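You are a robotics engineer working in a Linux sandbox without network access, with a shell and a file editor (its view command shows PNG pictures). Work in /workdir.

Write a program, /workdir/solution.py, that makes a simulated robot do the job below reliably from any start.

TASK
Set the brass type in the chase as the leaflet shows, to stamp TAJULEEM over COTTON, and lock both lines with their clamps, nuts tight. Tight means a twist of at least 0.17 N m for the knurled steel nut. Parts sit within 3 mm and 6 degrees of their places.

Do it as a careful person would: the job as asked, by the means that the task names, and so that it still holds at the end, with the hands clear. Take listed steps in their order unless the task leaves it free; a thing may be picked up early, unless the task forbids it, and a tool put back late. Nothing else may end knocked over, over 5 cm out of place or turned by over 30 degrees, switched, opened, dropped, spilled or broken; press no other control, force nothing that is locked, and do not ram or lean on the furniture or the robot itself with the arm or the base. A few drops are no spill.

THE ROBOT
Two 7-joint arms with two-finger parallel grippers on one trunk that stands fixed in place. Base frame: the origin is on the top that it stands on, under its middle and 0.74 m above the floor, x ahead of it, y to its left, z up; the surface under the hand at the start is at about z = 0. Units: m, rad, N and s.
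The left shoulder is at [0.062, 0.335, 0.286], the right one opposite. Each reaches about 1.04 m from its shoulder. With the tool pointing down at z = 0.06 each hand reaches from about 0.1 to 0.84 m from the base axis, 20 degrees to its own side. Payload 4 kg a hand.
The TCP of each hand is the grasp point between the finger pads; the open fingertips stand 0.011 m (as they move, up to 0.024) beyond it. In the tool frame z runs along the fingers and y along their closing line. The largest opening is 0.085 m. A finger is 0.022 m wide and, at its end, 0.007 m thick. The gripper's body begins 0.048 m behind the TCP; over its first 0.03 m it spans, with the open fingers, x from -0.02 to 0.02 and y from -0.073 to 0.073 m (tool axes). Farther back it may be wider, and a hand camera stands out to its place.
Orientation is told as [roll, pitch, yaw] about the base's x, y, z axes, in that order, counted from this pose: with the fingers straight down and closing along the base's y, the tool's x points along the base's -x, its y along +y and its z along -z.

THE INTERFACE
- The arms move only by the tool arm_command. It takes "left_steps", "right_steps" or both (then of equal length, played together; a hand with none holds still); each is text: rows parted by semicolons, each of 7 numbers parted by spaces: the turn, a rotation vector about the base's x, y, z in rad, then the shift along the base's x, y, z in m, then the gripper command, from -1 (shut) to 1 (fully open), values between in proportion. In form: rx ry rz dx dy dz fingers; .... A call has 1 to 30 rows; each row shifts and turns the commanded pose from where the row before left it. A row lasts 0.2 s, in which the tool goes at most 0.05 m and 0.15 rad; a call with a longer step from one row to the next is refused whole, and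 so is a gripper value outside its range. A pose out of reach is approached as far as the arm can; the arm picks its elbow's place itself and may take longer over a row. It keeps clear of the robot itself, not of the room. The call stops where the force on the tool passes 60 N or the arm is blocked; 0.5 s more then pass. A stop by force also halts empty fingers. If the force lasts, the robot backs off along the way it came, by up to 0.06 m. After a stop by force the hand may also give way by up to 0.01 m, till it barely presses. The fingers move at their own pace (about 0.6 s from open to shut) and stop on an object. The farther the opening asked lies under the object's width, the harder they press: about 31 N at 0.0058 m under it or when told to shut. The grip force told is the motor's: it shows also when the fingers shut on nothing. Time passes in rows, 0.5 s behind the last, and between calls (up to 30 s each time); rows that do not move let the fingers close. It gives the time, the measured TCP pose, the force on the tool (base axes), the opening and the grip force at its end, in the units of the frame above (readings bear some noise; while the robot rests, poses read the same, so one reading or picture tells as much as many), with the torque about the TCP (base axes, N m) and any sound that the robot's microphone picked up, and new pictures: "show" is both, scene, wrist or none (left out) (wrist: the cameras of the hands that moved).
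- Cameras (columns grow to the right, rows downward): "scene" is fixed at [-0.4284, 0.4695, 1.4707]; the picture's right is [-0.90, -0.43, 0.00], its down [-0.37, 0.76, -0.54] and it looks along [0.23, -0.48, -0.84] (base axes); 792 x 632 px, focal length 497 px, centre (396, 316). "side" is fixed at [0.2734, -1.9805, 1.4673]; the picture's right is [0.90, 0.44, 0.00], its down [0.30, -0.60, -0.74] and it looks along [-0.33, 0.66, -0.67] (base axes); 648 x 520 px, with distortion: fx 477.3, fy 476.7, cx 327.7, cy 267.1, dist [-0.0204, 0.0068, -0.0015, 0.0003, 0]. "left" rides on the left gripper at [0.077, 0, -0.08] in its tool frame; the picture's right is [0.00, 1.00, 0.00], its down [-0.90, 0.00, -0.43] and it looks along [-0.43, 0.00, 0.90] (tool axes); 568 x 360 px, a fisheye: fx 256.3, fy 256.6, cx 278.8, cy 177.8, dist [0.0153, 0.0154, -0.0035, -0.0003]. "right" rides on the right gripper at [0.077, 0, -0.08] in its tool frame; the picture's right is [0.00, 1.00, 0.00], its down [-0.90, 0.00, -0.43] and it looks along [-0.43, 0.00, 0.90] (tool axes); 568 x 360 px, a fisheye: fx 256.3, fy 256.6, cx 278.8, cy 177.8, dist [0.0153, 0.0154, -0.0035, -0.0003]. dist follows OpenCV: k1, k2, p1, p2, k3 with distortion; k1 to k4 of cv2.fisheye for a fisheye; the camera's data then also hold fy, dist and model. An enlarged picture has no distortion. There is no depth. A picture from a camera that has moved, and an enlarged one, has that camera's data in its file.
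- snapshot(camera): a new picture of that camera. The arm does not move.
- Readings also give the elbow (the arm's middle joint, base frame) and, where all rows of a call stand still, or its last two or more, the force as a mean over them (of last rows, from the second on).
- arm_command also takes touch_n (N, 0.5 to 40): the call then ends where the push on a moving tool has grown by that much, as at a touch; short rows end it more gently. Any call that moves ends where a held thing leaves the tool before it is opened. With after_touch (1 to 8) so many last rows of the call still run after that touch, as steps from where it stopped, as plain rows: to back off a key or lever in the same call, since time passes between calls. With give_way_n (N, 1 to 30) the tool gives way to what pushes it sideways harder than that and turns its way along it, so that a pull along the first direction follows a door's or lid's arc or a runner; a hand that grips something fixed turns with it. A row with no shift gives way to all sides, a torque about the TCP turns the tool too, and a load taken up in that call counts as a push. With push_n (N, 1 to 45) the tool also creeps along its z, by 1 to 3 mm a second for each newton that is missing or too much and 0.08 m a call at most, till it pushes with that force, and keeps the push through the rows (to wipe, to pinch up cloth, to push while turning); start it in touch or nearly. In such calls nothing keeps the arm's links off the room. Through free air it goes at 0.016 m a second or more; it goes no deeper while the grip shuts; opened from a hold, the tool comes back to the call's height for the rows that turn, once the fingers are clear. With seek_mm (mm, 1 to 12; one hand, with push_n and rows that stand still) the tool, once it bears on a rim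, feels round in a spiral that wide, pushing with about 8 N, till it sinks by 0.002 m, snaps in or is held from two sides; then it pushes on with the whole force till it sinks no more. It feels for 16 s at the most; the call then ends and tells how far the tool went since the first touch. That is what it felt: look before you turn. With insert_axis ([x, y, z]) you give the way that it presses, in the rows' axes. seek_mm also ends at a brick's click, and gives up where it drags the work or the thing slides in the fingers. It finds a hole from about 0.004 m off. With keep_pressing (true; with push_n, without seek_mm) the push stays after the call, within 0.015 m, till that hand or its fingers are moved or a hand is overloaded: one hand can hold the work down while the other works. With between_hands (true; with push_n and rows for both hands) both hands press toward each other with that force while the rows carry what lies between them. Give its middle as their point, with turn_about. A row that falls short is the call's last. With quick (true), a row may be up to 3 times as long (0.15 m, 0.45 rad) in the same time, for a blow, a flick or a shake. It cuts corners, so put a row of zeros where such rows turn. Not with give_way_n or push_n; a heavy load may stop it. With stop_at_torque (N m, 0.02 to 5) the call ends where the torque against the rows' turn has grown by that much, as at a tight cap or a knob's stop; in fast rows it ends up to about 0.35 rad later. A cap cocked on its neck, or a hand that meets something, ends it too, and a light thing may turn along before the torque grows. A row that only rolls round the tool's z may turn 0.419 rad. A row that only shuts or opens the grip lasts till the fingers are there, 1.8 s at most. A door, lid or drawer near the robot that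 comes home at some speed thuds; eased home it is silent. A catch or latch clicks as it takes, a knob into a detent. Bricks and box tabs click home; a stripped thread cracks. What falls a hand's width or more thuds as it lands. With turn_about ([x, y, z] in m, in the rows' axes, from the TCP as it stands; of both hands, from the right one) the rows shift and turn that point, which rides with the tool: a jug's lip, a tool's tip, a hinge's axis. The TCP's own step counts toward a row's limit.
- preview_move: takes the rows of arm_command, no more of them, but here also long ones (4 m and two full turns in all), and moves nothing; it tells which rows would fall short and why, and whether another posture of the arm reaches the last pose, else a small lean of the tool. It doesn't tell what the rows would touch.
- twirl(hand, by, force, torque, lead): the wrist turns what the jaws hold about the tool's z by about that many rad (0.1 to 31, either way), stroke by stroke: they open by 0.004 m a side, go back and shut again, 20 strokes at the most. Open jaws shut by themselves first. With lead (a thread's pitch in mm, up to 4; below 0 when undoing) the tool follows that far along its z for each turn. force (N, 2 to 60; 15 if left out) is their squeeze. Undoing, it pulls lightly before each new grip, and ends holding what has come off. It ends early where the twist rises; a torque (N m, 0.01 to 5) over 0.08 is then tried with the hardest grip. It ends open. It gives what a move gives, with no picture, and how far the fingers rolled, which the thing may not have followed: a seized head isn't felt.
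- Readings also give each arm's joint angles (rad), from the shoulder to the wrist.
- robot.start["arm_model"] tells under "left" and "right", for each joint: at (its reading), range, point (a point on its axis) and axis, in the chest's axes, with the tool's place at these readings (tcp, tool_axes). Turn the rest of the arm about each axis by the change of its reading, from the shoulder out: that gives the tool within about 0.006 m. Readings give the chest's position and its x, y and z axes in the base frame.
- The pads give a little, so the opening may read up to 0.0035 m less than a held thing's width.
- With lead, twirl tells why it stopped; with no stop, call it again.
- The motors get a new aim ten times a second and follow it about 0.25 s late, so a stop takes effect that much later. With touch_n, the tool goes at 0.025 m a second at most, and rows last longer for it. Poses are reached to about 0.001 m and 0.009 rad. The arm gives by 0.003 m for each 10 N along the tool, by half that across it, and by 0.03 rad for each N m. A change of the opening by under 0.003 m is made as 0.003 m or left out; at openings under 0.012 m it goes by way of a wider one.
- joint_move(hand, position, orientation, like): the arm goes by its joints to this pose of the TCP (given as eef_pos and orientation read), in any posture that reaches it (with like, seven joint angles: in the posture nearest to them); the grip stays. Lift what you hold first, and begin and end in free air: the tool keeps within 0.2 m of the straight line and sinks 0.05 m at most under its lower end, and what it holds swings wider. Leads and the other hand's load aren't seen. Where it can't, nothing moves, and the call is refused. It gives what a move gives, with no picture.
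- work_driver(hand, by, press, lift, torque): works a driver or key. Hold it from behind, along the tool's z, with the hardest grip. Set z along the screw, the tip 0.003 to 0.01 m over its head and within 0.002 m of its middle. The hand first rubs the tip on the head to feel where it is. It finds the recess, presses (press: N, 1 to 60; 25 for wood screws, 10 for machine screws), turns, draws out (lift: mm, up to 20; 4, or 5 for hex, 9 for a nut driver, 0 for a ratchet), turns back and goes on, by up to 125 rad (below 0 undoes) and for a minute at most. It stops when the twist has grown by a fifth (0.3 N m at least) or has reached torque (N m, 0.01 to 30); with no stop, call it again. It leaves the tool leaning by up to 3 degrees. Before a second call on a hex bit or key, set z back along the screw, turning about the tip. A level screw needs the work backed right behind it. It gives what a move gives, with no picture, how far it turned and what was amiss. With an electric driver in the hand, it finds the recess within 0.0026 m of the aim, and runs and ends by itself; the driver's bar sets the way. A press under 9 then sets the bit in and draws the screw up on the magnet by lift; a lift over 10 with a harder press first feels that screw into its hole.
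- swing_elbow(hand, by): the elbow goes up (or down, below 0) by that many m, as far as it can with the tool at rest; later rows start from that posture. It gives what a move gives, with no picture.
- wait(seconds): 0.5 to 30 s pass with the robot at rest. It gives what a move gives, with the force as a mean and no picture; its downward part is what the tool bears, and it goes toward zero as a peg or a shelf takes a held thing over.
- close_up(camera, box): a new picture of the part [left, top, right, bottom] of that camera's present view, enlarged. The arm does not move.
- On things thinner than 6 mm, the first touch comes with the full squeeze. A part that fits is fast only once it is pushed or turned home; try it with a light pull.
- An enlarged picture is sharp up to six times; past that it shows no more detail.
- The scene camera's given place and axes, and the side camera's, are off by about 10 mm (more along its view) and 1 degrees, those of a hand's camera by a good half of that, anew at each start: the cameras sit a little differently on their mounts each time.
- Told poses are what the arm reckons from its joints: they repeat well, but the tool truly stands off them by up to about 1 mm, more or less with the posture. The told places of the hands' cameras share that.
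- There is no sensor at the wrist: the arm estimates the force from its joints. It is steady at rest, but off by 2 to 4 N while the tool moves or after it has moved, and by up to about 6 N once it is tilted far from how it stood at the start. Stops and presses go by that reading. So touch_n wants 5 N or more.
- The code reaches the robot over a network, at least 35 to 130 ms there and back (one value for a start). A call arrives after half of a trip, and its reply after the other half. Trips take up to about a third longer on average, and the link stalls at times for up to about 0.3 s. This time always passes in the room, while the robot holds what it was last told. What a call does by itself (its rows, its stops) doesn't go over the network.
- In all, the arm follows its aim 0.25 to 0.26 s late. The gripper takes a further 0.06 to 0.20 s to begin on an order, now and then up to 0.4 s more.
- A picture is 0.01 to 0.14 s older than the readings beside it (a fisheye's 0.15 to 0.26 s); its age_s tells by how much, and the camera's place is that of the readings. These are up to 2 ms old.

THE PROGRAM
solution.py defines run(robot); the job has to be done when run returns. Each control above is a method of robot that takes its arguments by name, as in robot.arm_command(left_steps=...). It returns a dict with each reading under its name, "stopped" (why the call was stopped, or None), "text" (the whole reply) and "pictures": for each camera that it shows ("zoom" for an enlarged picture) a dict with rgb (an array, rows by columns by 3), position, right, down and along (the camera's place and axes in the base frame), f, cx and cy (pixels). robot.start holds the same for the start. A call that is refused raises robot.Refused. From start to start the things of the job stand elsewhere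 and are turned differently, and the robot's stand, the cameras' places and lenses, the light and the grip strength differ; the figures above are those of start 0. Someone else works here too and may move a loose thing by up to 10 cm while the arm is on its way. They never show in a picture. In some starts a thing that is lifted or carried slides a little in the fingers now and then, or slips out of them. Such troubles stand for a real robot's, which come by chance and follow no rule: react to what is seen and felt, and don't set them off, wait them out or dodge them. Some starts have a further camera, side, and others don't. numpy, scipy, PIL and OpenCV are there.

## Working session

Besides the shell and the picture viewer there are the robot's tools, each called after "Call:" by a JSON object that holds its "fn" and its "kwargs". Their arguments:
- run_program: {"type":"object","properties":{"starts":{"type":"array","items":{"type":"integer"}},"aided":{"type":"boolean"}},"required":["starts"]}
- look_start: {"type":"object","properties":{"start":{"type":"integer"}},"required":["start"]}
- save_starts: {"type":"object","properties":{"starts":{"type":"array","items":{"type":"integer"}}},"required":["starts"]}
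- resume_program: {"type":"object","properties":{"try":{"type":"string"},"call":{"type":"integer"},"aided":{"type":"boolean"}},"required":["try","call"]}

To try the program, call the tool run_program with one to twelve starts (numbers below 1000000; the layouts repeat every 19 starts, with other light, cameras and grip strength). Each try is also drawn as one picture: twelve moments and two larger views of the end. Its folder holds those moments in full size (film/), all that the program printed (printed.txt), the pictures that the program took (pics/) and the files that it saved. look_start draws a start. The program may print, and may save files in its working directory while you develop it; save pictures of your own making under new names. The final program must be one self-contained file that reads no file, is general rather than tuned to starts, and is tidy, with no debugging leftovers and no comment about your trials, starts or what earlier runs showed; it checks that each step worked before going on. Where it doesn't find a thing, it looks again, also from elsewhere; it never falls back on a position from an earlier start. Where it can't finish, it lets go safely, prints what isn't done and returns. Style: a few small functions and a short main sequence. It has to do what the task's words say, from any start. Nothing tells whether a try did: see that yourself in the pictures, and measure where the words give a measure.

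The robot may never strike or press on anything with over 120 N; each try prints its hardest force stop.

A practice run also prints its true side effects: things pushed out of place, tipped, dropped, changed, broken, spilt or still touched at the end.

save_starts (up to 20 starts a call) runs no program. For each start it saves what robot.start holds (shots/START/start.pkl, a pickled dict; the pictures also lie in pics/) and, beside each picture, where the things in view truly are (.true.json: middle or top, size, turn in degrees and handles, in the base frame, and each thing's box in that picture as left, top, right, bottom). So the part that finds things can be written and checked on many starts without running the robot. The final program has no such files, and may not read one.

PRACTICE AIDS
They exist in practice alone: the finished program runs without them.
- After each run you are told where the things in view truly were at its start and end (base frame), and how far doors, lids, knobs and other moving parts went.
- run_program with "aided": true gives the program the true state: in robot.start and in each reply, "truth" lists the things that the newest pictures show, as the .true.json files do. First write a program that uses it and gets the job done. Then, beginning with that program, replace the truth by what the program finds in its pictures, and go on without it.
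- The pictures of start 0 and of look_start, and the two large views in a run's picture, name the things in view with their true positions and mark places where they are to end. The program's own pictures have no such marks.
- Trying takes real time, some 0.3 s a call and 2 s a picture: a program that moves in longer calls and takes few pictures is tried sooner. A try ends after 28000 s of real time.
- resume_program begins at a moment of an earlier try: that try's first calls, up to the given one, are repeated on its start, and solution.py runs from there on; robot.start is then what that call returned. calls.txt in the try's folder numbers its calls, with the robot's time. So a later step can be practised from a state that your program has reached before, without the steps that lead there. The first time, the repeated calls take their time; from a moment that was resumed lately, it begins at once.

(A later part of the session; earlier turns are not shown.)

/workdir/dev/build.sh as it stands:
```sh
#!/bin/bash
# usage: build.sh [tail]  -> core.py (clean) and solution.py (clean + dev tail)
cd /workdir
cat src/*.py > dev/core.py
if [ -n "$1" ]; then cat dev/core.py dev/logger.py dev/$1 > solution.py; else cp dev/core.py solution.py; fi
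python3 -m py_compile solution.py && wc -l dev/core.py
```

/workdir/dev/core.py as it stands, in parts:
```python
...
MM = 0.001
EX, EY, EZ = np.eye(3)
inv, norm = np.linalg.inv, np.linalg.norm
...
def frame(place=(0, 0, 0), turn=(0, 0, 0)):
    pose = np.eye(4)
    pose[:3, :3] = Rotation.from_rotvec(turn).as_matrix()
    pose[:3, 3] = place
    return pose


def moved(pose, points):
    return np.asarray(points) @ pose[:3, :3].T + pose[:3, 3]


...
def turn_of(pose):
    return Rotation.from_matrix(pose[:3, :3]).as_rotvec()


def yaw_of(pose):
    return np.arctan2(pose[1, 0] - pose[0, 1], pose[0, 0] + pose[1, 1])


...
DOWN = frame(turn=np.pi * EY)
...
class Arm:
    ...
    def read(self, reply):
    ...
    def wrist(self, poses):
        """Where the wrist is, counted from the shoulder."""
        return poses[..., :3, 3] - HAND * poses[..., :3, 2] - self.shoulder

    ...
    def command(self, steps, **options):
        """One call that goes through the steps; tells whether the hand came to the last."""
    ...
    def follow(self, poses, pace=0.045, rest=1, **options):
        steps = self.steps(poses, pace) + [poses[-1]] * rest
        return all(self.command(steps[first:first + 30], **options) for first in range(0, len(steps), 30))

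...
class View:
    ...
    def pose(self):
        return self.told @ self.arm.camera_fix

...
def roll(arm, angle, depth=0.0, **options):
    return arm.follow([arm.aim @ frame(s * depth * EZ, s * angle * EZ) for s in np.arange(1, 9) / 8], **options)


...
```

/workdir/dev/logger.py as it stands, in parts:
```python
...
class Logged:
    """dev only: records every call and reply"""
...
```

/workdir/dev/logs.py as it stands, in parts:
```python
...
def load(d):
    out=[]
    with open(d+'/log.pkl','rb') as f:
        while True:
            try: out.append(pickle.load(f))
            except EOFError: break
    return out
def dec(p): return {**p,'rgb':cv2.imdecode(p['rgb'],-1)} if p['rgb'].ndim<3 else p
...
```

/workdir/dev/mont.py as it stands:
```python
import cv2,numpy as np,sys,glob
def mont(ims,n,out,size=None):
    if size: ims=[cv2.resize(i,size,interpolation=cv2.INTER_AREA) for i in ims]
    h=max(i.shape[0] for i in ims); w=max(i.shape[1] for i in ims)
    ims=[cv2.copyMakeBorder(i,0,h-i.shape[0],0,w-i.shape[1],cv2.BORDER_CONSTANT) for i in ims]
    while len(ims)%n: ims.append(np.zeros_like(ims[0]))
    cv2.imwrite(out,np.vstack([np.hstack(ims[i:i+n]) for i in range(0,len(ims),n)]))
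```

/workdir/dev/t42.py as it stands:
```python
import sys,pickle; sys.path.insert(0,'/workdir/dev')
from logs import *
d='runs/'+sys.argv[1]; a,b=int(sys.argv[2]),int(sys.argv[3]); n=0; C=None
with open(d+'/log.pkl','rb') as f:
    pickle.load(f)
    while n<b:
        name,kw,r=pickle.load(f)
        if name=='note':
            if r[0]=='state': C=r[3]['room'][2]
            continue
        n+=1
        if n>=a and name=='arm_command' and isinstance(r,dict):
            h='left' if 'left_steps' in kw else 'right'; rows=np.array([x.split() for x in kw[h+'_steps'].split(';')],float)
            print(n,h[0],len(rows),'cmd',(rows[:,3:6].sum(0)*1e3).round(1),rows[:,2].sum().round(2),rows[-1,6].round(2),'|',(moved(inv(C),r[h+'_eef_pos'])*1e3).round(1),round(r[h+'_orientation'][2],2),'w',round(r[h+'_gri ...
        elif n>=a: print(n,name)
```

View /workdir/m1.png

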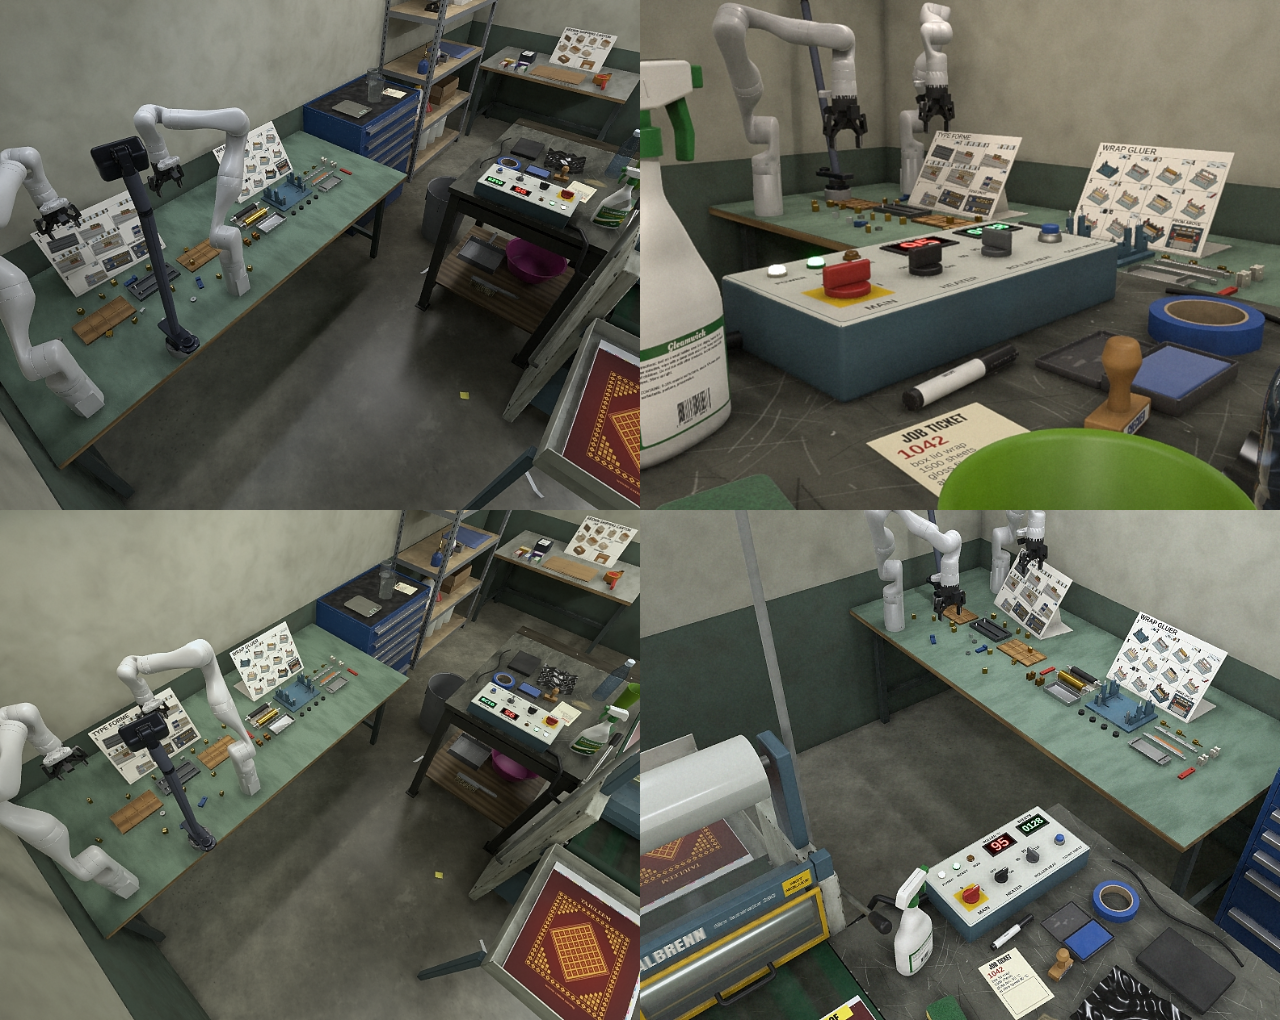

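```bash
cd /workdir && cat > dev/t47.py <<'EOF'
import sys; sys.path.insert(0,'/workdir/dev')
from logs import *
import matplotlib; matplotlib.use('Agg'); import matplotlib.pyplot as plt
EOF
python3 dev/t47.py 2>&1 | tail -1
cat > dev/t47.py <<'EOF'
import sys; sys.path.insert(0,'/workdir/dev')
from logs import *
def swing(sh,el,wr):
    a=(wr-sh)/norm(wr-sh); up=EZ-a*(a@EZ); up/=norm(up); side=np.cross(up,a); e=el-sh
    return np.arctan2(e@side,e@up), norm(e-a*(a@e))
rowsout=[]
for run in sys.argv[1:]:
    try: f=open('runs/'+run+'/log.pkl','rb')
    except Exception: continue
    s=pickle.load(f)[2]; s['pictures']={c:dec(p) for c,p in s['pictures'].items()}
    arm=Arm(types.SimpleNamespace(start=s),'left'); n=0; mid=None; rec=[]; prev=None
    while n<2000:
        try: name,kw,r=pickle.load(f)
        except Exception: break
        if name=='note':
            if r[0]=='state': mid=r[3]['room'][0]
            continue
        n+=1
        if isinstance(r,dict) and 'left_elbow' in r:
            arm.read(r); el=np.array(r['left_elbow']); sw=swing(arm.shoulder,el,arm.wrist(arm.pose)+arm.shoulder)
            if name=='arm_command' and 'left_steps' in kw:
                rows=np.array([x.split() for x in kw['left_steps'].split(';')],float)
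                rec.append((n,*el,sw[0],rows[:,2].sum(),*arm.pose[:3,3],arm.joints[2],arm.joints[6]))
                rowsout.append((sw[0]-prev[0],rows[:,2].sum(),len(rows),prev[0],sw[1],el[1]-prev[1],norm(rows[:,3:6].sum(0))))
            prev=sw[0],el[1]
    if mid is None or not rec: continue
    rec=np.array(rec); p=moved(inv(mid),rec[:,1:4]); gap=np.minimum(p[:,0]+0.61,0.44-p[:,1])
    k=gap.argmin(); print(run,'end' if abs(yaw_of(mid))<1 else 'acr','shoulder',arm.shoulder.round(3),'mid',mid[:2,3].round(3),'min gap %.3f'%gap.min(),'n<.08:',(gap<.08).sum(),'at',int(rec[k,0]),'swing %.2f yaw %.1f'%tuple(rec[k,4:6]),rec[k,6:9].round(2))
R=np.array(rowsout); big=(np.abs(R[:,1])>0.8)
print(len(R),big.sum(),np.percentile(R[big,0]/R[big,1],[0,2,10,50,90,98,100]).round(2),np.percentile(R[big,5]/R[big,1],[0,2,10,50,90,98,100]).round(3))
print('swing',np.percentile(R[:,3],[0,2,10,50,90,98,100]).round(2))
EOF
python3 dev/t47.py $(ls runs | grep -E "^0(36|37|40|45)")
```

```text
ModuleNotFoundError: No module named 'matplotlib'
036_start20 end shoulder [0.061 0.335 0.286] mid [0.378 0.   ] min gap 0.118 n<.08: 0 at 437 swing -0.08 yaw 0.0 [0.58 0.33 0.66]
036_start22 acr shoulder [0.062 0.335 0.286] mid [ 0.356 -0.124] min gap 0.041 n<.08: 3 at 114 swing 1.02 yaw 0.0 [0.45 0.14 0.19]
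036_start26 acr shoulder [0.061 0.335 0.286] mid [0.356 0.372] min gap 0.402 n<.08: 0 at 238 swing -0.95 yaw 0.0 [0.45 0.45 0.03]
036_start27 acr shoulder [0.06  0.335 0.286] mid [ 0.354 -0.106] min gap 0.075 n<.08: 1 at 395 swing 0.70 yaw -0.0 [0.46 0.2  0.1 ]
036_start28 acr shoulder [0.059 0.335 0.286] mid [0.356 0.078] min gap 0.143 n<.08: 0 at 49 swing 0.52 yaw -1.0 [0.25 0.55 0.1 ]
036_start42 acr shoulder [0.06  0.335 0.286] mid [0.358 0.08 ] min gap 0.278 n<.08: 0 at 362 swing 0.33 yaw -0.6 [0.43 0.33 0.06]
037_start39 end shoulder [0.061 0.335 0.286] mid [0.366 0.002] min gap 0.051 n<.08: 4 at 47 swing -0.41 yaw -0.1 [0.1  0.14 0.3 ]
037_start41 acr shoulder [0.062 0.335 0.286] mid [ 0.364 -0.118] min gap 0.046 n<.08: 7 at 110 swing 1.13 yaw 1.4 [0.44 0.14 0.11]
037_start45 acr shoulder [0.062 0.335 0.286] mid [0.358 0.378] min gap 0.327 n<.08: 0 at 406 swing 0.18 yaw 0.0 [0.21 0.63 0.03]
037_start46 acr shoulder [0.06  0.335 0.286] mid [ 0.354 -0.124] min gap 0.055 n<.08: 1 at 509 swing 0.64 yaw -0.5 [0.35 0.2  0.1 ]
037_start47 acr shoulder [0.061 0.335 0.286] mid [0.352 0.088] min gap 0.251 n<.08: 0 at 1130 swing 0.47 yaw 0.5 [0.25 0.16 0.3 ]
037_start61 acr shoulder [0.062 0.335 0.286] mid [0.356 0.08 ] min gap 0.278 n<.08: 0 at 557 swing 1.06 yaw -0.0 [0.3  0.02 0.09]
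040_start57 acr shoulder [0.062 0.335 0.286] mid [0.356 0.08 ] min gap 0.279 n<.08: 0 at 1019 swing 0.80 yaw -0.0 [0.42 0.14 0.11]
040_start59 acr shoulder [0.06  0.335 0.286] mid [0.358 0.084] min gap 0.194 n<.08: 0 at 57 swing 0.46 yaw -0.1 [0.36 0.38 0.08]
040_start63 acr shoulder [0.06  0.335 0.286] mid [0.36 0.07] min gap 0.121 n<.08: 0 at 466 swing 0.61 yaw -2.1 [0.29 0.47 0.1 ]
040_start64 acr shoulder [0.06  0.335 0.286] mid [0.36 0.37] min gap 0.346 n<.08: 0 at 507 swing 0.37 yaw 0.0 [0.21 0.62 0.03]
040_start65 acr shoulder [0.057 0.334 0.286] mid [ 0.352 -0.12 ] min gap 0.096 n<.08: 0 at 164 swing 0.39 yaw 1.4 [0.58 0.33 0.66]
040_start66 acr shoulder [0.06  0.335 0.286] mid [0.356 0.096] min gap 0.170 n<.08: 0 at 947 swing 0.45 yaw 1.1 [0.44 0.5  0.1 ]
045_start13 acr shoulder [0.06  0.335 0.286] mid [0.348 0.18 ] min gap 0.256 n<.08: 0 at 333 swing 0.06 yaw 0.0 [0.19 0.47 0.03]Traceback (most recent call last):
  File "/workdir/dev/t47.py", line 24, in <module>
    rowsout.append((sw[0]-prev[0],rows[:,2].sum(),len(rows),prev[0],sw[1],el[1]-prev[1],norm(rows[:,3:6].sum(0))))
                          ~~~~^^^
TypeError: 'NoneType' object is not subscriptable
```

```bash
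cd /workdir && sed -i 's/                rowsout.append/                if prev: rowsout.append/' dev/t47.py && python3 dev/t47.py $(ls runs | grep -E "^0(45)") 040_start57 040_start64 040_start66; cat > dev/swingtest.py <<'EOF'


def run(robot):
    robot = Logged(robot)
    arm = Arm(robot, 'left')
    def say(what): print(what, (arm.pose[:3, 3] / MM).round(1), ((arm.pose - arm.aim)[:3, 3] / MM).round(1), np.degrees(turn_of(inv(arm.aim) @ arm.pose)).round(1), 'elbow', robot.last['left_elbow'], np.round(arm.joints, 2), robot.last['t'])
    def swing(by):
        arm.read(robot.swing_elbow(hand='left', by=by)); say(f'swing {by}')
        print([l for l in robot.last['text'].split('\n') if l[:4] not in ('left', 'righ', 'ches', 'head') or 'elbow ' in l or 'swung' in l])
    arm.grip = 0.033
    arm.follow([frame([0.36, 0.25, 0.25], 0 * EZ) @ DOWN], rest=2); say('start')
    swing(0.3)
    roll(arm, -arm.roll); say('unwound')
    swing(0.3)
    roll(arm, 2); say('roll 2')
    swing(0.3)
    arm.follow([arm.aim]); say('rest')
    swing(0.3)
    roll(arm, -4); say('roll -4')
    swing(0.1)
    arm.follow([frame(1 * MM * EZ) @ arm.aim]); say('up 1')
    arm.command([arm.aim @ frame(turn=0.4 * k * EZ) for k in range(1, 11)]); say('fast roll 4')
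    arm.command([arm.aim @ frame(turn=-0.4 * k * EZ) for k in range(1, 11)]); say('fast roll -4')
    swing(-0.05)
    swing(0.3)
EOF
dev/build.sh swingtest.py
```

```text
045_start13 acr shoulder [0.06  0.335 0.286] mid [0.348 0.18 ] min gap 0.256 n<.08: 0 at 333 swing 0.06 yaw 0.0 [0.19 0.47 0.03]
045_start14 end shoulder [0.062 0.335 0.286] mid [ 0.368 -0.004] min gap 0.042 n<.08: 3 at 1312 swing 0.62 yaw 2.3 [0.34 0.13 0.16]
045_start16 acr shoulder [0.058 0.335 0.286] mid [0.344 0.18 ] min gap 0.200 n<.08: 0 at 1019 swing 1.00 yaw -1.0 [0.21 0.37 0.28]
045_start17 acr shoulder [0.06  0.335 0.286] mid [0.352 0.078] min gap 0.146 n<.08: 0 at 484 swing 0.33 yaw -0.0 [0.34 0.59 0.09]
045_start18 acr shoulder [0.064 0.334 0.286] mid [0.354 0.084] min gap 0.239 n<.08: 0 at 457 swing 0.20 yaw 0.0 [0.24 0.42 0.03]
045_start34 end shoulder [0.062 0.335 0.286] mid [ 0.356 -0.004] min gap 0.094 n<.08: 0 at 684 swing 0.05 yaw 0.0 [0.58 0.33 0.66]
040_start57 acr shoulder [0.062 0.335 0.286] mid [0.356 0.08 ] min gap 0.279 n<.08: 0 at 1019 swing 0.80 yaw -0.0 [0.42 0.14 0.11]
040_start64 acr shoulder [0.06  0.335 0.286] mid [0.36 0.37] min gap 0.346 n<.08: 0 at 507 swing 0.37 yaw 0.0 [0.21 0.62 0.03]
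040_start66 acr shoulder [0.06  0.335 0.286] mid [0.356 0.096] min gap 0.170 n<.08: 0 at 947 swing 0.45 yaw 1.1 [0.44 0.5  0.1 ]
5022 686 [-1.1  -0.41 -0.21 -0.16 -0.03  0.16  0.84] [-0.646 -0.151 -0.077 -0.026  0.056  0.155  0.284]
swing [-0.87 -0.37 -0.11  0.2   0.74  0.94  1.18]
1752 dev/core.py
```

Call:
{"fn": "run_program", "kwargs": {"starts": [0]}}

```text
start 0: the program ran to its end; ended at 38 s after 16 calls; force stops 0; side effects: none; picture: runs/047_start0/film.png
truly, at the start (base frame, m): brass t letter middle [0.486, -0.287, 0.012], turned 31.0 degrees; brass a letter middle [0.216, -0.11, 0.012], turned 3.0 degrees; brass j letter middle [0.438, 0.14, 0.012], turned -19.0 degrees; brass u letter middle [0.09, -0.182, 0.012], turned 1.0 degrees; brass l letter middle [0.258, 0.139, 0.012], turned -167.0 degrees; brass e letter middle [0.229, -0.245, 0.012], turned 138.0 degrees; brass e letter middle [0.361, -0.28, 0.012], turned 5.0 degrees; brass m letter middle [0.124, 0.091, 0.012], turned -178.0 degrees; blue wedge clamp middle [0.432, 0.259, 0.01], turned 167.0 degrees; blank spacer middle [0.124, 0.174, 0.01], turned 108.0 degrees; brass c letter middle [0.386, 0.39, 0.022], turned 68.0 degrees; brass o letter middle [0.513, -0.132, 0.012], turned -97.0 degrees; brass t letter middle [0.321, 0.251, 0.02], turned -97.0 degrees; brass t letter middle [0.164, -0.266, 0.012], turned 108.0 degrees; brass o letter middle [0.19, 0.126, 0.012], turned 13.0 degrees; brass n letter middle [0.483, -0.089, 0.012], turned -134.0 degrees
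truly, at the end (base frame, m): brass t letter middle [0.486, -0.287, 0.012], turned 31.0 degrees; brass a letter middle [0.216, -0.11, 0.012], turned 3.0 degrees; brass j letter middle [0.438, 0.14, 0.012], turned -19.0 degrees; brass u letter middle [0.09, -0.182, 0.012], turned 1.0 degrees; brass l letter middle [0.258, 0.139, 0.012], turned -167.0 degrees; brass e letter middle [0.229, -0.245, 0.012], turned 138.0 degrees; brass e letter middle [0.361, -0.28, 0.012], turned 5.0 degrees; brass m letter middle [0.124, 0.091, 0.012], turned -178.0 degrees; blue wedge clamp middle [0.432, 0.259, 0.01], turned 167.0 degrees; blank spacer middle [0.124, 0.174, 0.01], turned 108.0 degrees; brass c letter middle [0.386, 0.39, 0.022], turned 68.0 degrees; brass o letter middle [0.513, -0.132, 0.012], turned -97.0 degrees; brass t letter middle [0.321, 0.251, 0.02], turned -97.0 degrees; brass t letter middle [0.164, -0.266, 0.012], turned 108.0 degrees; brass o letter middle [0.19, 0.126, 0.012], turned 13.0 degrees; brass n letter middle [0.483, -0.089, 0.012], turned -134.0 degrees
start [360.3 250.3 250.1] [0.3 0.3 0.1] [ 0.2  0.1 -0.2] elbow [0.077, 0.2329, 0.695] [ 1.51  0.22  1.49  2.   -0.25  1.13 -3.05] 2.6
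swing 0.3 [360.3 250.4 250. ] [0.3 0.4 0. ] [ 0.1  0.1 -0.2] elbow [0.0781, 0.232, 0.695] [ 1.51  0.22  1.49  2.   -0.25  1.13 -3.05] 3.5
['t: 3.5']
unwound [360.  250.2 250.1] [0.  0.2 0.1] [-0.1 -0.1  0.2] elbow [0.0858, 0.2981, 0.7052] [ 1.08  0.08  0.9   2.   -0.08  1.09 -0.23] 8.8
swing 0.3 [360.1 250.2 250.1] [0.1 0.2 0.1] [-0.1 -0.1  0.2] elbow [0.0858, 0.2981, 0.7052] [ 1.08  0.08  0.9   2.   -0.08  1.09 -0.23] 9.7
['t: 9.7']
roll 2 [359.8 250.  249.9] [-0.2  0.  -0.1] [ 0.1  0.2 -0. ] elbow [0.0859, 0.306, 0.7051] [ 0.93  0.07  0.74  2.   -0.06  1.09  1.74] 13.5
swing 0.3 [359.8 250.  249.8] [-0.2  0.  -0.2] [ 0.1  0.2 -0.2] elbow [0.0869, 0.306, 0.705] [ 0.93  0.07  0.74  2.   -0.06  1.09  1.74] 14.4
['t: 14.4']
rest [359.8 250.  249.9] [-0.2  0.  -0.1] [ 0.1  0.2 -0.2] elbow [0.0869, 0.306, 0.705] [ 0.93  0.07  0.74  2.   -0.06  1.09  1.74] 15.3
swing 0.3 [359.8 250.  249.9] [-0.2  0.  -0.1] [ 0.1  0.2 -0.2] elbow [0.0869, 0.306, 0.705] [ 0.93  0.07  0.74  2.   -0.06  1.09  1.74] 16.2
['t: 16.2']
roll -4 [359.5 250.2 250.1] [-0.5  0.2  0.1] [0.1 0.  0.1] elbow [0.0811, 0.2748, 0.7029] [ 1.37  0.13  1.25  2.   -0.13  1.1  -2.15] 23.6
swing 0.1 [359.5 250.1 250.1] [-0.5  0.1  0.1] [0.1 0.  0.1] elbow [0.0811, 0.2748, 0.7029] [ 1.37  0.12  1.25  2.   -0.13  1.1  -2.15] 24.4
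['t: 24.4']
up 1 [359.4 250.1 251. ] [-0.6  0.1  0. ] [0.1 0.  0.1] elbow [0.0811, 0.2762, 0.7029] [ 1.37  0.12  1.25  2.   -0.13  1.11 -2.15] 25.4
fast roll 4 [360.  250.4 251.7] [0.  0.4 0.7] [ 0.1 -0.1  0.1] elbow [0.131, 0.4229, 0.69] [-0.84  0.3  -1.34  1.95  0.32  1.14  1.29] 29.7
fast roll -4 [360.2 249.9 250.9] [ 0.2 -0.1 -0.1] [ 0.  -0.  -0.1] elbow [0.084, 0.2921, 0.7041] [ 1.21  0.09  1.04  2.   -0.09  1.1  -2.22] 34.1
swing -0.05 [360.2 250.3 251.4] [0.2 0.3 0.4] [-0.1 -0.1  0.1] elbow [0.0859, 0.1249, 0.6529] [ 1.51  0.5   1.77  2.   -0.51  1.28 -1.64] 36.5
['t: 36.5']
swing 0.3 [359.8 250.4 251.3] [-0.2  0.4  0.3] [ 0.  -0.   0.1] elbow [0.077, 0.245, 0.698] [ 1.5   0.19  1.46  2.   -0.21  1.12 -2.04] 38.2
['t: 38.2']
```

```bash
cd /workdir && for r in 035_* ; do :; done; for r in 036_start22 037_start41 038_start0 040_start57; do echo $r; grep -n "joints\[2\]\|swing_elbow" runs/$r/solution.py | head -3; done; python3 dev/t42.py 045_start14 1304 1316 | cut -c1-200;  python3 - <<'EOF'
import pickle
for run,a,b in [('045_start14',1303,1316),('037_start41',783,789),('037_start46',505,511),('036_start27',391,396),('037_start39',38,48)]:
    f=open('/workdir/runs/'+run+'/log.pkl','rb'); pickle.load(f); n=0; print(run)
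    while n<b:
        name,kw,r=pickle.load(f)
        if name=='note': continue
        n+=1
        if n>=a and isinstance(r,dict) and name!='close_up' and name!='snapshot': print(' ',n,name[:5],len(kw.get('left_steps','').split(';')),r['left_eef_pos'],r['left_orientation'],r['left_elbow'],r['left_joint angles'])
EOF
```

```text
036_start22
927:            if (again or abs(arm.joints[2]) > 1.3) and not self.load:
037_start41
927:            if (again or abs(arm.joints[2]) > 1.3) and not self.load:
038_start0
929:            if (again or abs(arm.joints[2]) > 1.3) and not self.load:
040_start57
929:            if (again or abs(arm.joints[2]) > 1.3) and not self.load:
1304 close_up
1305 close_up
1306 l 4 cmd [-35.4  52.6   0.6] -0.0 1.0 | [-58.2  66.7 112.7] 1.57 w 85.1 [ 3.  1. -0.] 0.09  
1307 close_up
1308 close_up
1309 l 10 cmd [  6.   42.2 -13.4] -1.05 1.0 | [-52.  108.7 100.2] 0.52 w 85.1 [1. 0. 0.] 0.11  
1310 close_up
1311 close_up
1312 l 21 cmd [264.9 220.9 559.2] 2.35 1.0 | [-26.2 129.3 156.9] 0.78 w 85.1 [2. 0. 1.] 0.03 stopped in row 4 (left hand): the arm was blocked; the commanded pose is now the measured one 
1313 l 9 cmd [ 47.4 -36.8 292.1] 0.0 1.0 | [ 21.4  93.5 448.9] 0.78 w 85.1 [ 2. -1.  1.] 0.05  
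1314 joint_move
045_start14
  1303 arm_c 4 [0.3459, 0.0191, 0.1133] [0.0, -0.003, 1.571] [0.32, 0.269, 0.6111] [0.262, 0.698, -0.869, 1.85, 0.668, 0.918, 0.126]
  1306 arm_c 4 [0.3106, 0.0722, 0.1137] [-0.002, -0.003, 1.571] [0.292, 0.302, 0.6362] [0.154, 0.6, -0.918, 2.051, 0.665, 0.819, 0.101]
  1309 arm_c 10 [0.3168, 0.1142, 0.1012] [-0.002, 0.002, 0.522] [0.339, 0.3659, 0.599] [-0.094, 0.745, -1.182, 2.138, 0.915, 0.909, 0.981]
  1312 arm_c 21 [0.3426, 0.1348, 0.1579] [-0.065, -0.054, 0.777] [0.2739, 0.394, 0.6431] [-0.248, 0.574, -1.257, 2.103, 0.778, 0.942, 0.923]
  1313 arm_c 9 [0.3902, 0.0989, 0.4499] [-0.063, -0.054, 0.779] [0.228, 0.3699, 0.6701] [-0.171, 0.436, -1.4, 1.185, 0.518, 1.803, 1.304]
  1314 joint 1 [0.582, 0.3355, 0.6597] [-0.002, 0.8, -3.14] [0.0959, 0.3378, 0.7049] [-0.066, 0.087, -0.058, 0.909, 0.0, 1.346, 0.009]Traceback (most recent call last):
  File "/workdir/dev/t42.py", line 7, in <module>
    name,kw,r=pickle.load(f)
              ~~~~~~~~~~~^^^
EOFError: Ran out of input
Traceback (most recent call last):
  File "<stdin>", line 5, in <module>
EOFError: Ran out of input
```

```bash
cd /workdir && cat > dev/t48.py <<'EOF'
import sys,pickle,re; import numpy as np
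for run in sys.argv[1:]:
    try: f=open('runs/'+run+'/log.pkl','rb')
    except Exception: continue
    last=pickle.load(f)[2]; n=0; show=0
    while n<1500:
        try: name,kw,r=pickle.load(f)
        except Exception: break
        if name=='note': continue
        n+=1
        if not isinstance(r,dict) or 'left_eef_pos' not in r: continue
        if name=='arm_command':
            h='left' if 'left_steps' in kw else 'right'; rows=np.array([x.split() for x in kw[h+'_steps'].split(';')],float)
            res=np.array(r[h+'_eef_pos'])-last[h+'_eef_pos']-rows[:,3:6].sum(0)
            msg=[l[:70] for l in r['text'].split('\n') if 'reach' in l or 'stopped' in l]
            if np.abs(res).max()>0.006 or msg: print(run,n,len(rows),(res*1e3).round(0),'z',r[h+'_eef_pos'][2],msg); show=1
            elif show: print('     next',(res*1e3).round(0)); show=0
        last=r
EOF
python3 dev/t48.py $(ls runs | grep -E "^0(37|40|45)") | grep -v "held thing\|force on the tool" | cut -c1-170 | head -70
```

```text
037_start39 43 6 [ 34. -26.  -3.] z 0.2976 ['stopped in row 4 (left hand): the arm was blocked (upper arm on someth']
     next [0. 0. 1.]
037_start39 46 17 [30.  0. 17.] z 0.3181 ['stopped in row 16 (left hand): the arm was blocked (upper arm on somet']
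     next [-0. -0. -0.]
037_start39 850 3 [ 2. -1. -6.] z 0.0668 []
     next [ 0.  0. -1.]
037_start39 1037 3 [-1.  0. -6.] z 0.0669 []
     next [-0. -0. -1.]
037_start41 110 14 [-137. -192. -553.] z 0.1072 ['stopped in row 2 (left hand): the arm was blocked (upper arm on someth']
037_start41 111 9 [   3.   -6. -319.] z 0.1311 ['stopped in row 2 (left hand): the arm was blocked; the commanded pose ']
037_start41 112 14 [-143. -195. -517.] z 0.1427 ['stopped in row 2 (left hand): the arm was blocked (upper arm on someth']
     next [-0. -0. -0.]
037_start41 787 12 [ -13. -102.   -3.] z 0.0959 ['stopped in row 10 (left hand): the arm was blocked (upper arm on somet']
     next [ 1.  1. -0.]
037_start41 974 3 [ 3.  2. -7.] z 0.0668 []
     next [-0. -0.  0.]
037_start45 468 10 [  -0.   -1. -138.] z 0.3122 ['right hand out of reach, approached as far as the arm can: row 6 (row ']
     next [ 0. -0. -1.]
     next [-0.  0. -0.]
037_start46 509 14 [ -12. -173.   -8.] z 0.0977 ['stopped in row 10 (left hand): the arm was blocked (upper arm on somet']
     next [ 0. -1. -1.]
037_start46 612 13 [11. 42. 44.] z 0.1099 ['left hand out of reach, approached as far as the arm can: row 10 (row ']
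     next [ 1. -0.  0.]
037_start46 615 25 [25. 41. 50.] z 0.1159 ['left hand out of reach, approached as far as the arm can: row 22 (row ']
     next [-0. -0. -1.]
037_start46 649 13 [11. 42. 44.] z 0.1099 ['left hand out of reach, approached as far as the arm can: row 10 (row ']
     next [1. 2. 1.]
037_start46 652 25 [25. 41. 49.] z 0.1154 ['left hand out of reach, approached as far as the arm can: row 22 (row ']
     next [-0. -1. -1.]
037_start46 688 13 [12. 39. 43.] z 0.1089 ['left hand out of reach, approached as far as the arm can: row 10 (row ']
     next [ 0. -1.  0.]
037_start46 691 25 [24. 42. 49.] z 0.115 ['left hand out of reach, approached as far as the arm can: row 22 (row ']
     next [ 0. -1.  1.]
037_start46 725 13 [12. 41. 43.] z 0.1091 ['left hand out of reach, approached as far as the arm can: row 10 (row ']
     next [0. 1. 0.]
037_start46 728 25 [22. 39. 46.] z 0.1121 ['left hand out of reach, approached as far as the arm can: row 22 (row ']
     next [0. 0. 1.]
037_start46 762 13 [12. 41. 42.] z 0.1085 ['left hand out of reach, approached as far as the arm can: row 10 (row ']
     next [1. 1. 1.]
037_start46 765 25 [22. 39. 47.] z 0.1131 ['left hand out of reach, approached as far as the arm can: row 22 (row ']
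     next [ 1.  0. -0.]
037_start46 799 13 [11. 40. 43.] z 0.1086 ['left hand out of reach, approached as far as the arm can: row 10 (row ']
     next [ 0. -2.  1.]
037_start46 802 25 [26. 44. 52.] z 0.1179 ['left hand out of reach, approached as far as the arm can: row 22 (row ']
     next [-0.  0.  0.]
037_start46 837 13 [12. 40. 44.] z 0.1096 ['left hand out of reach, approached as far as the arm can: row 10 (row ']
     next [ 0.  0. -1.]
037_start46 840 25 [25. 43. 52.] z 0.1179 ['left hand out of reach, approached as far as the arm can: row 22 (row ']
     next [ 1.  1. -0.]
     next [ 0.  0. -0.]
037_start46 1280 3 [-3.  1. -6.] z 0.0676 []
     next [-1.  0.  2.]
037_start46 1493 3 [-3.  2. -7.] z 0.0671 []
     next [0. 0. 0.]
     next [0. 0. 0.]
     next [ 0. -0. -0.]
037_start61 940 2 [-4.  0. -7.] z 0.0647 []
     next [-0. -1.  0.]
     next [-1. -0. -0.]
037_start61 1247 3 [-4.  3. -7.] z 0.065 []
     next [-1. -1.  1.]
040_start57 821 3 [-2. -0. -7.] z 0.0673 []
     next [ 0. -0. -0.]
040_start57 1007 3 [ 0.  0. -7.] z 0.0663 []
     next [-0.  0.  1.]
040_start59 888 3 [-0. -0. -6.] z 0.0677 []
     next [-0. -0.  0.]
040_start59 1086 3 [-1. -0. -7.] z 0.0658 []
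     next [-1. -0. -1.]
040_start63 942 3 [-3.  2. -8.] z 0.0667 []
```

```bash
cd /workdir && for r in $(ls runs | grep -E "^0(3[6-9]|4[0-5])"); do echo -n "$r:$(tail -1 runs/$r/calls.txt | awk '{print $1"/"int($2)}'):$(grep -c 'Both lines' runs/$r/printed.txt) "; done; echo; grep -n "Trying again\|unlocking\|located" runs/045_start17/printed.txt | head -30 | cut -c1-150; cat dev/ed.py
```

```text
036_start20::0 036_start22::0 036_start26::0 036_start27::0 036_start28::0 036_start42::0 037_start39:1053/1462:1 037_start41:1177/1664:1 037_start45:1580/2465:1 037_start46:1511/2411:1 037_start47:1305/2277:0 037_start61:1265/1862:1 038_start0:61/140:0 038_start2:62/144:0 038_start9:207/384:0 039_start0:303/551:0 039_start2:237/423:0 039_start9:338/613:0 040_start57:1023/1404:1 040_start59:1102/1535:1 040_start63:1156/1716:1 040_start64:1313/2003:1 040_start65:1514/2437:1 040_start66:1147/1648:1 041_start10:1412/2030:1 041_start11:1184/1660:1 041_start12:1417/2079:1 041_start13:1411/2432:0 041_start14:57/103:0 041_start15:1104/1551:1 043_start13:53/108:0 043_start14:33/66:0 043_start15:33/68:0 043_start33:33/70:0 043_start52:32/66:0 044_start13:185/128:0 045_start13:1110/1645:1 045_start14:1314/1932:1 045_start16:1244/1799:1 045_start17:6247/11515:0 045_start18:1465/2215:1 045_start34:1073/1546:1 
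199:Trying again: the fingers are empty
206:located nut (np.float64(0.58), array([-75.5, -20. ,  23.9]), array([ 0.  , -0.01,  1.  ]))
211:Trying again: the nut is caught
212:located nut (np.float64(0.64), array([-74.4, -26. ,  22.6]), array([-0.  , -0.01, -1.  ]))
217:Trying again: the nut is caught
218:located nut (np.float64(0.62), array([-74.3, -26.4,  22.6]), array([-0.01,  0.  , -1.  ]))
223:Trying again: the nut is caught
224:located nut (np.float64(0.65), array([-73.8, -26.9,  22.7]), array([-0.01,  0.01, -1.  ]))
229:Trying again: the fingers are empty
230:located nut (np.float64(0.54), array([-66.8, -34.6,  24.1]), array([0.04, 0.01, 1.  ]))
234:Trying again: there is no way to take hold of the nut
235:located nut (np.float64(0.62), array([-67. , -34.6,  23.6]), array([-0.02, -0.01,  1.  ]))
239:Trying again: there is no way to take hold of the nut
240:located nut (np.float64(0.58), array([-66.9, -34.4,  23.9]), array([0.02, 0.03, 1.  ]))
244:Trying again: there is no way to take hold of the nut
245:located nut (np.float64(0.61), array([-66.8, -34.6,  23.7]), array([ 0.02, -0.01,  1.  ]))
249:Trying again: there is no way to take hold of the nut
250:located nut (np.float64(0.59), array([-67. , -34.4,  23.9]), array([ 0.01, -0.04,  1.  ]))
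254:Trying again: there is no way to take hold of the nut
282:unlocking clamp
283:located clamp (np.float64(0.44), array([-62.9, -34.3,  13.1]), array([ 0.15, -0.08, -0.98]))
287:Trying again: there is no way to take hold of the clamp
288:located clamp (np.float64(0.45), array([-62.3, -33.8,  12.7]), array([ 0.14, -0.1 , -0.98]))
292:Trying again: there is no way to take hold of the clamp
293:located clamp (np.float64(0.45), array([-62.3, -33.7,  12.3]), array([ 0.11, -0.13, -0.99]))
297:Trying again: there is no way to take hold of the clamp
298:located clamp (np.float64(0.45), array([-62.2, -33.8,  12.5]), array([ 0.1 , -0.12, -0.99]))
302:Trying again: there is no way to take hold of the clamp
303:located clamp (np.float64(0.44), array([-62.1, -33.9,  12.3]), array([ 0.1 , -0.11, -0.99]))
307:Trying again: there is no way to take hold of the clamp
def sub(f,a,b):
    f='/workdir/'+f; s=open(f).read(); assert s.count(a)==1,(f,a,s.count(a)); open(f,'w').write(s.replace(a,b))
def cut(f,a,b,new):
    f='/workdir/'+f; s=open(f).read(); i=s.index(a); j=s.index(b,i) if b else len(s); open(f,'w').write(s[:i]+new+s[j:])tail: cannot open 'runs/036_start20/calls.txt' for reading: No such file or directory
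tail: cannot open 'runs/036_start22/calls.txt' for reading: No such file or directory
tail: cannot open 'runs/036_start26/calls.txt' for reading: No such file or directory
tail: cannot open 'runs/036_start27/calls.txt' for reading: No such file or directory
tail: cannot open 'runs/036_start28/calls.txt' for reading: No such file or directory
tail: cannot open 'runs/036_start42/calls.txt' for reading: No such file or directory
```

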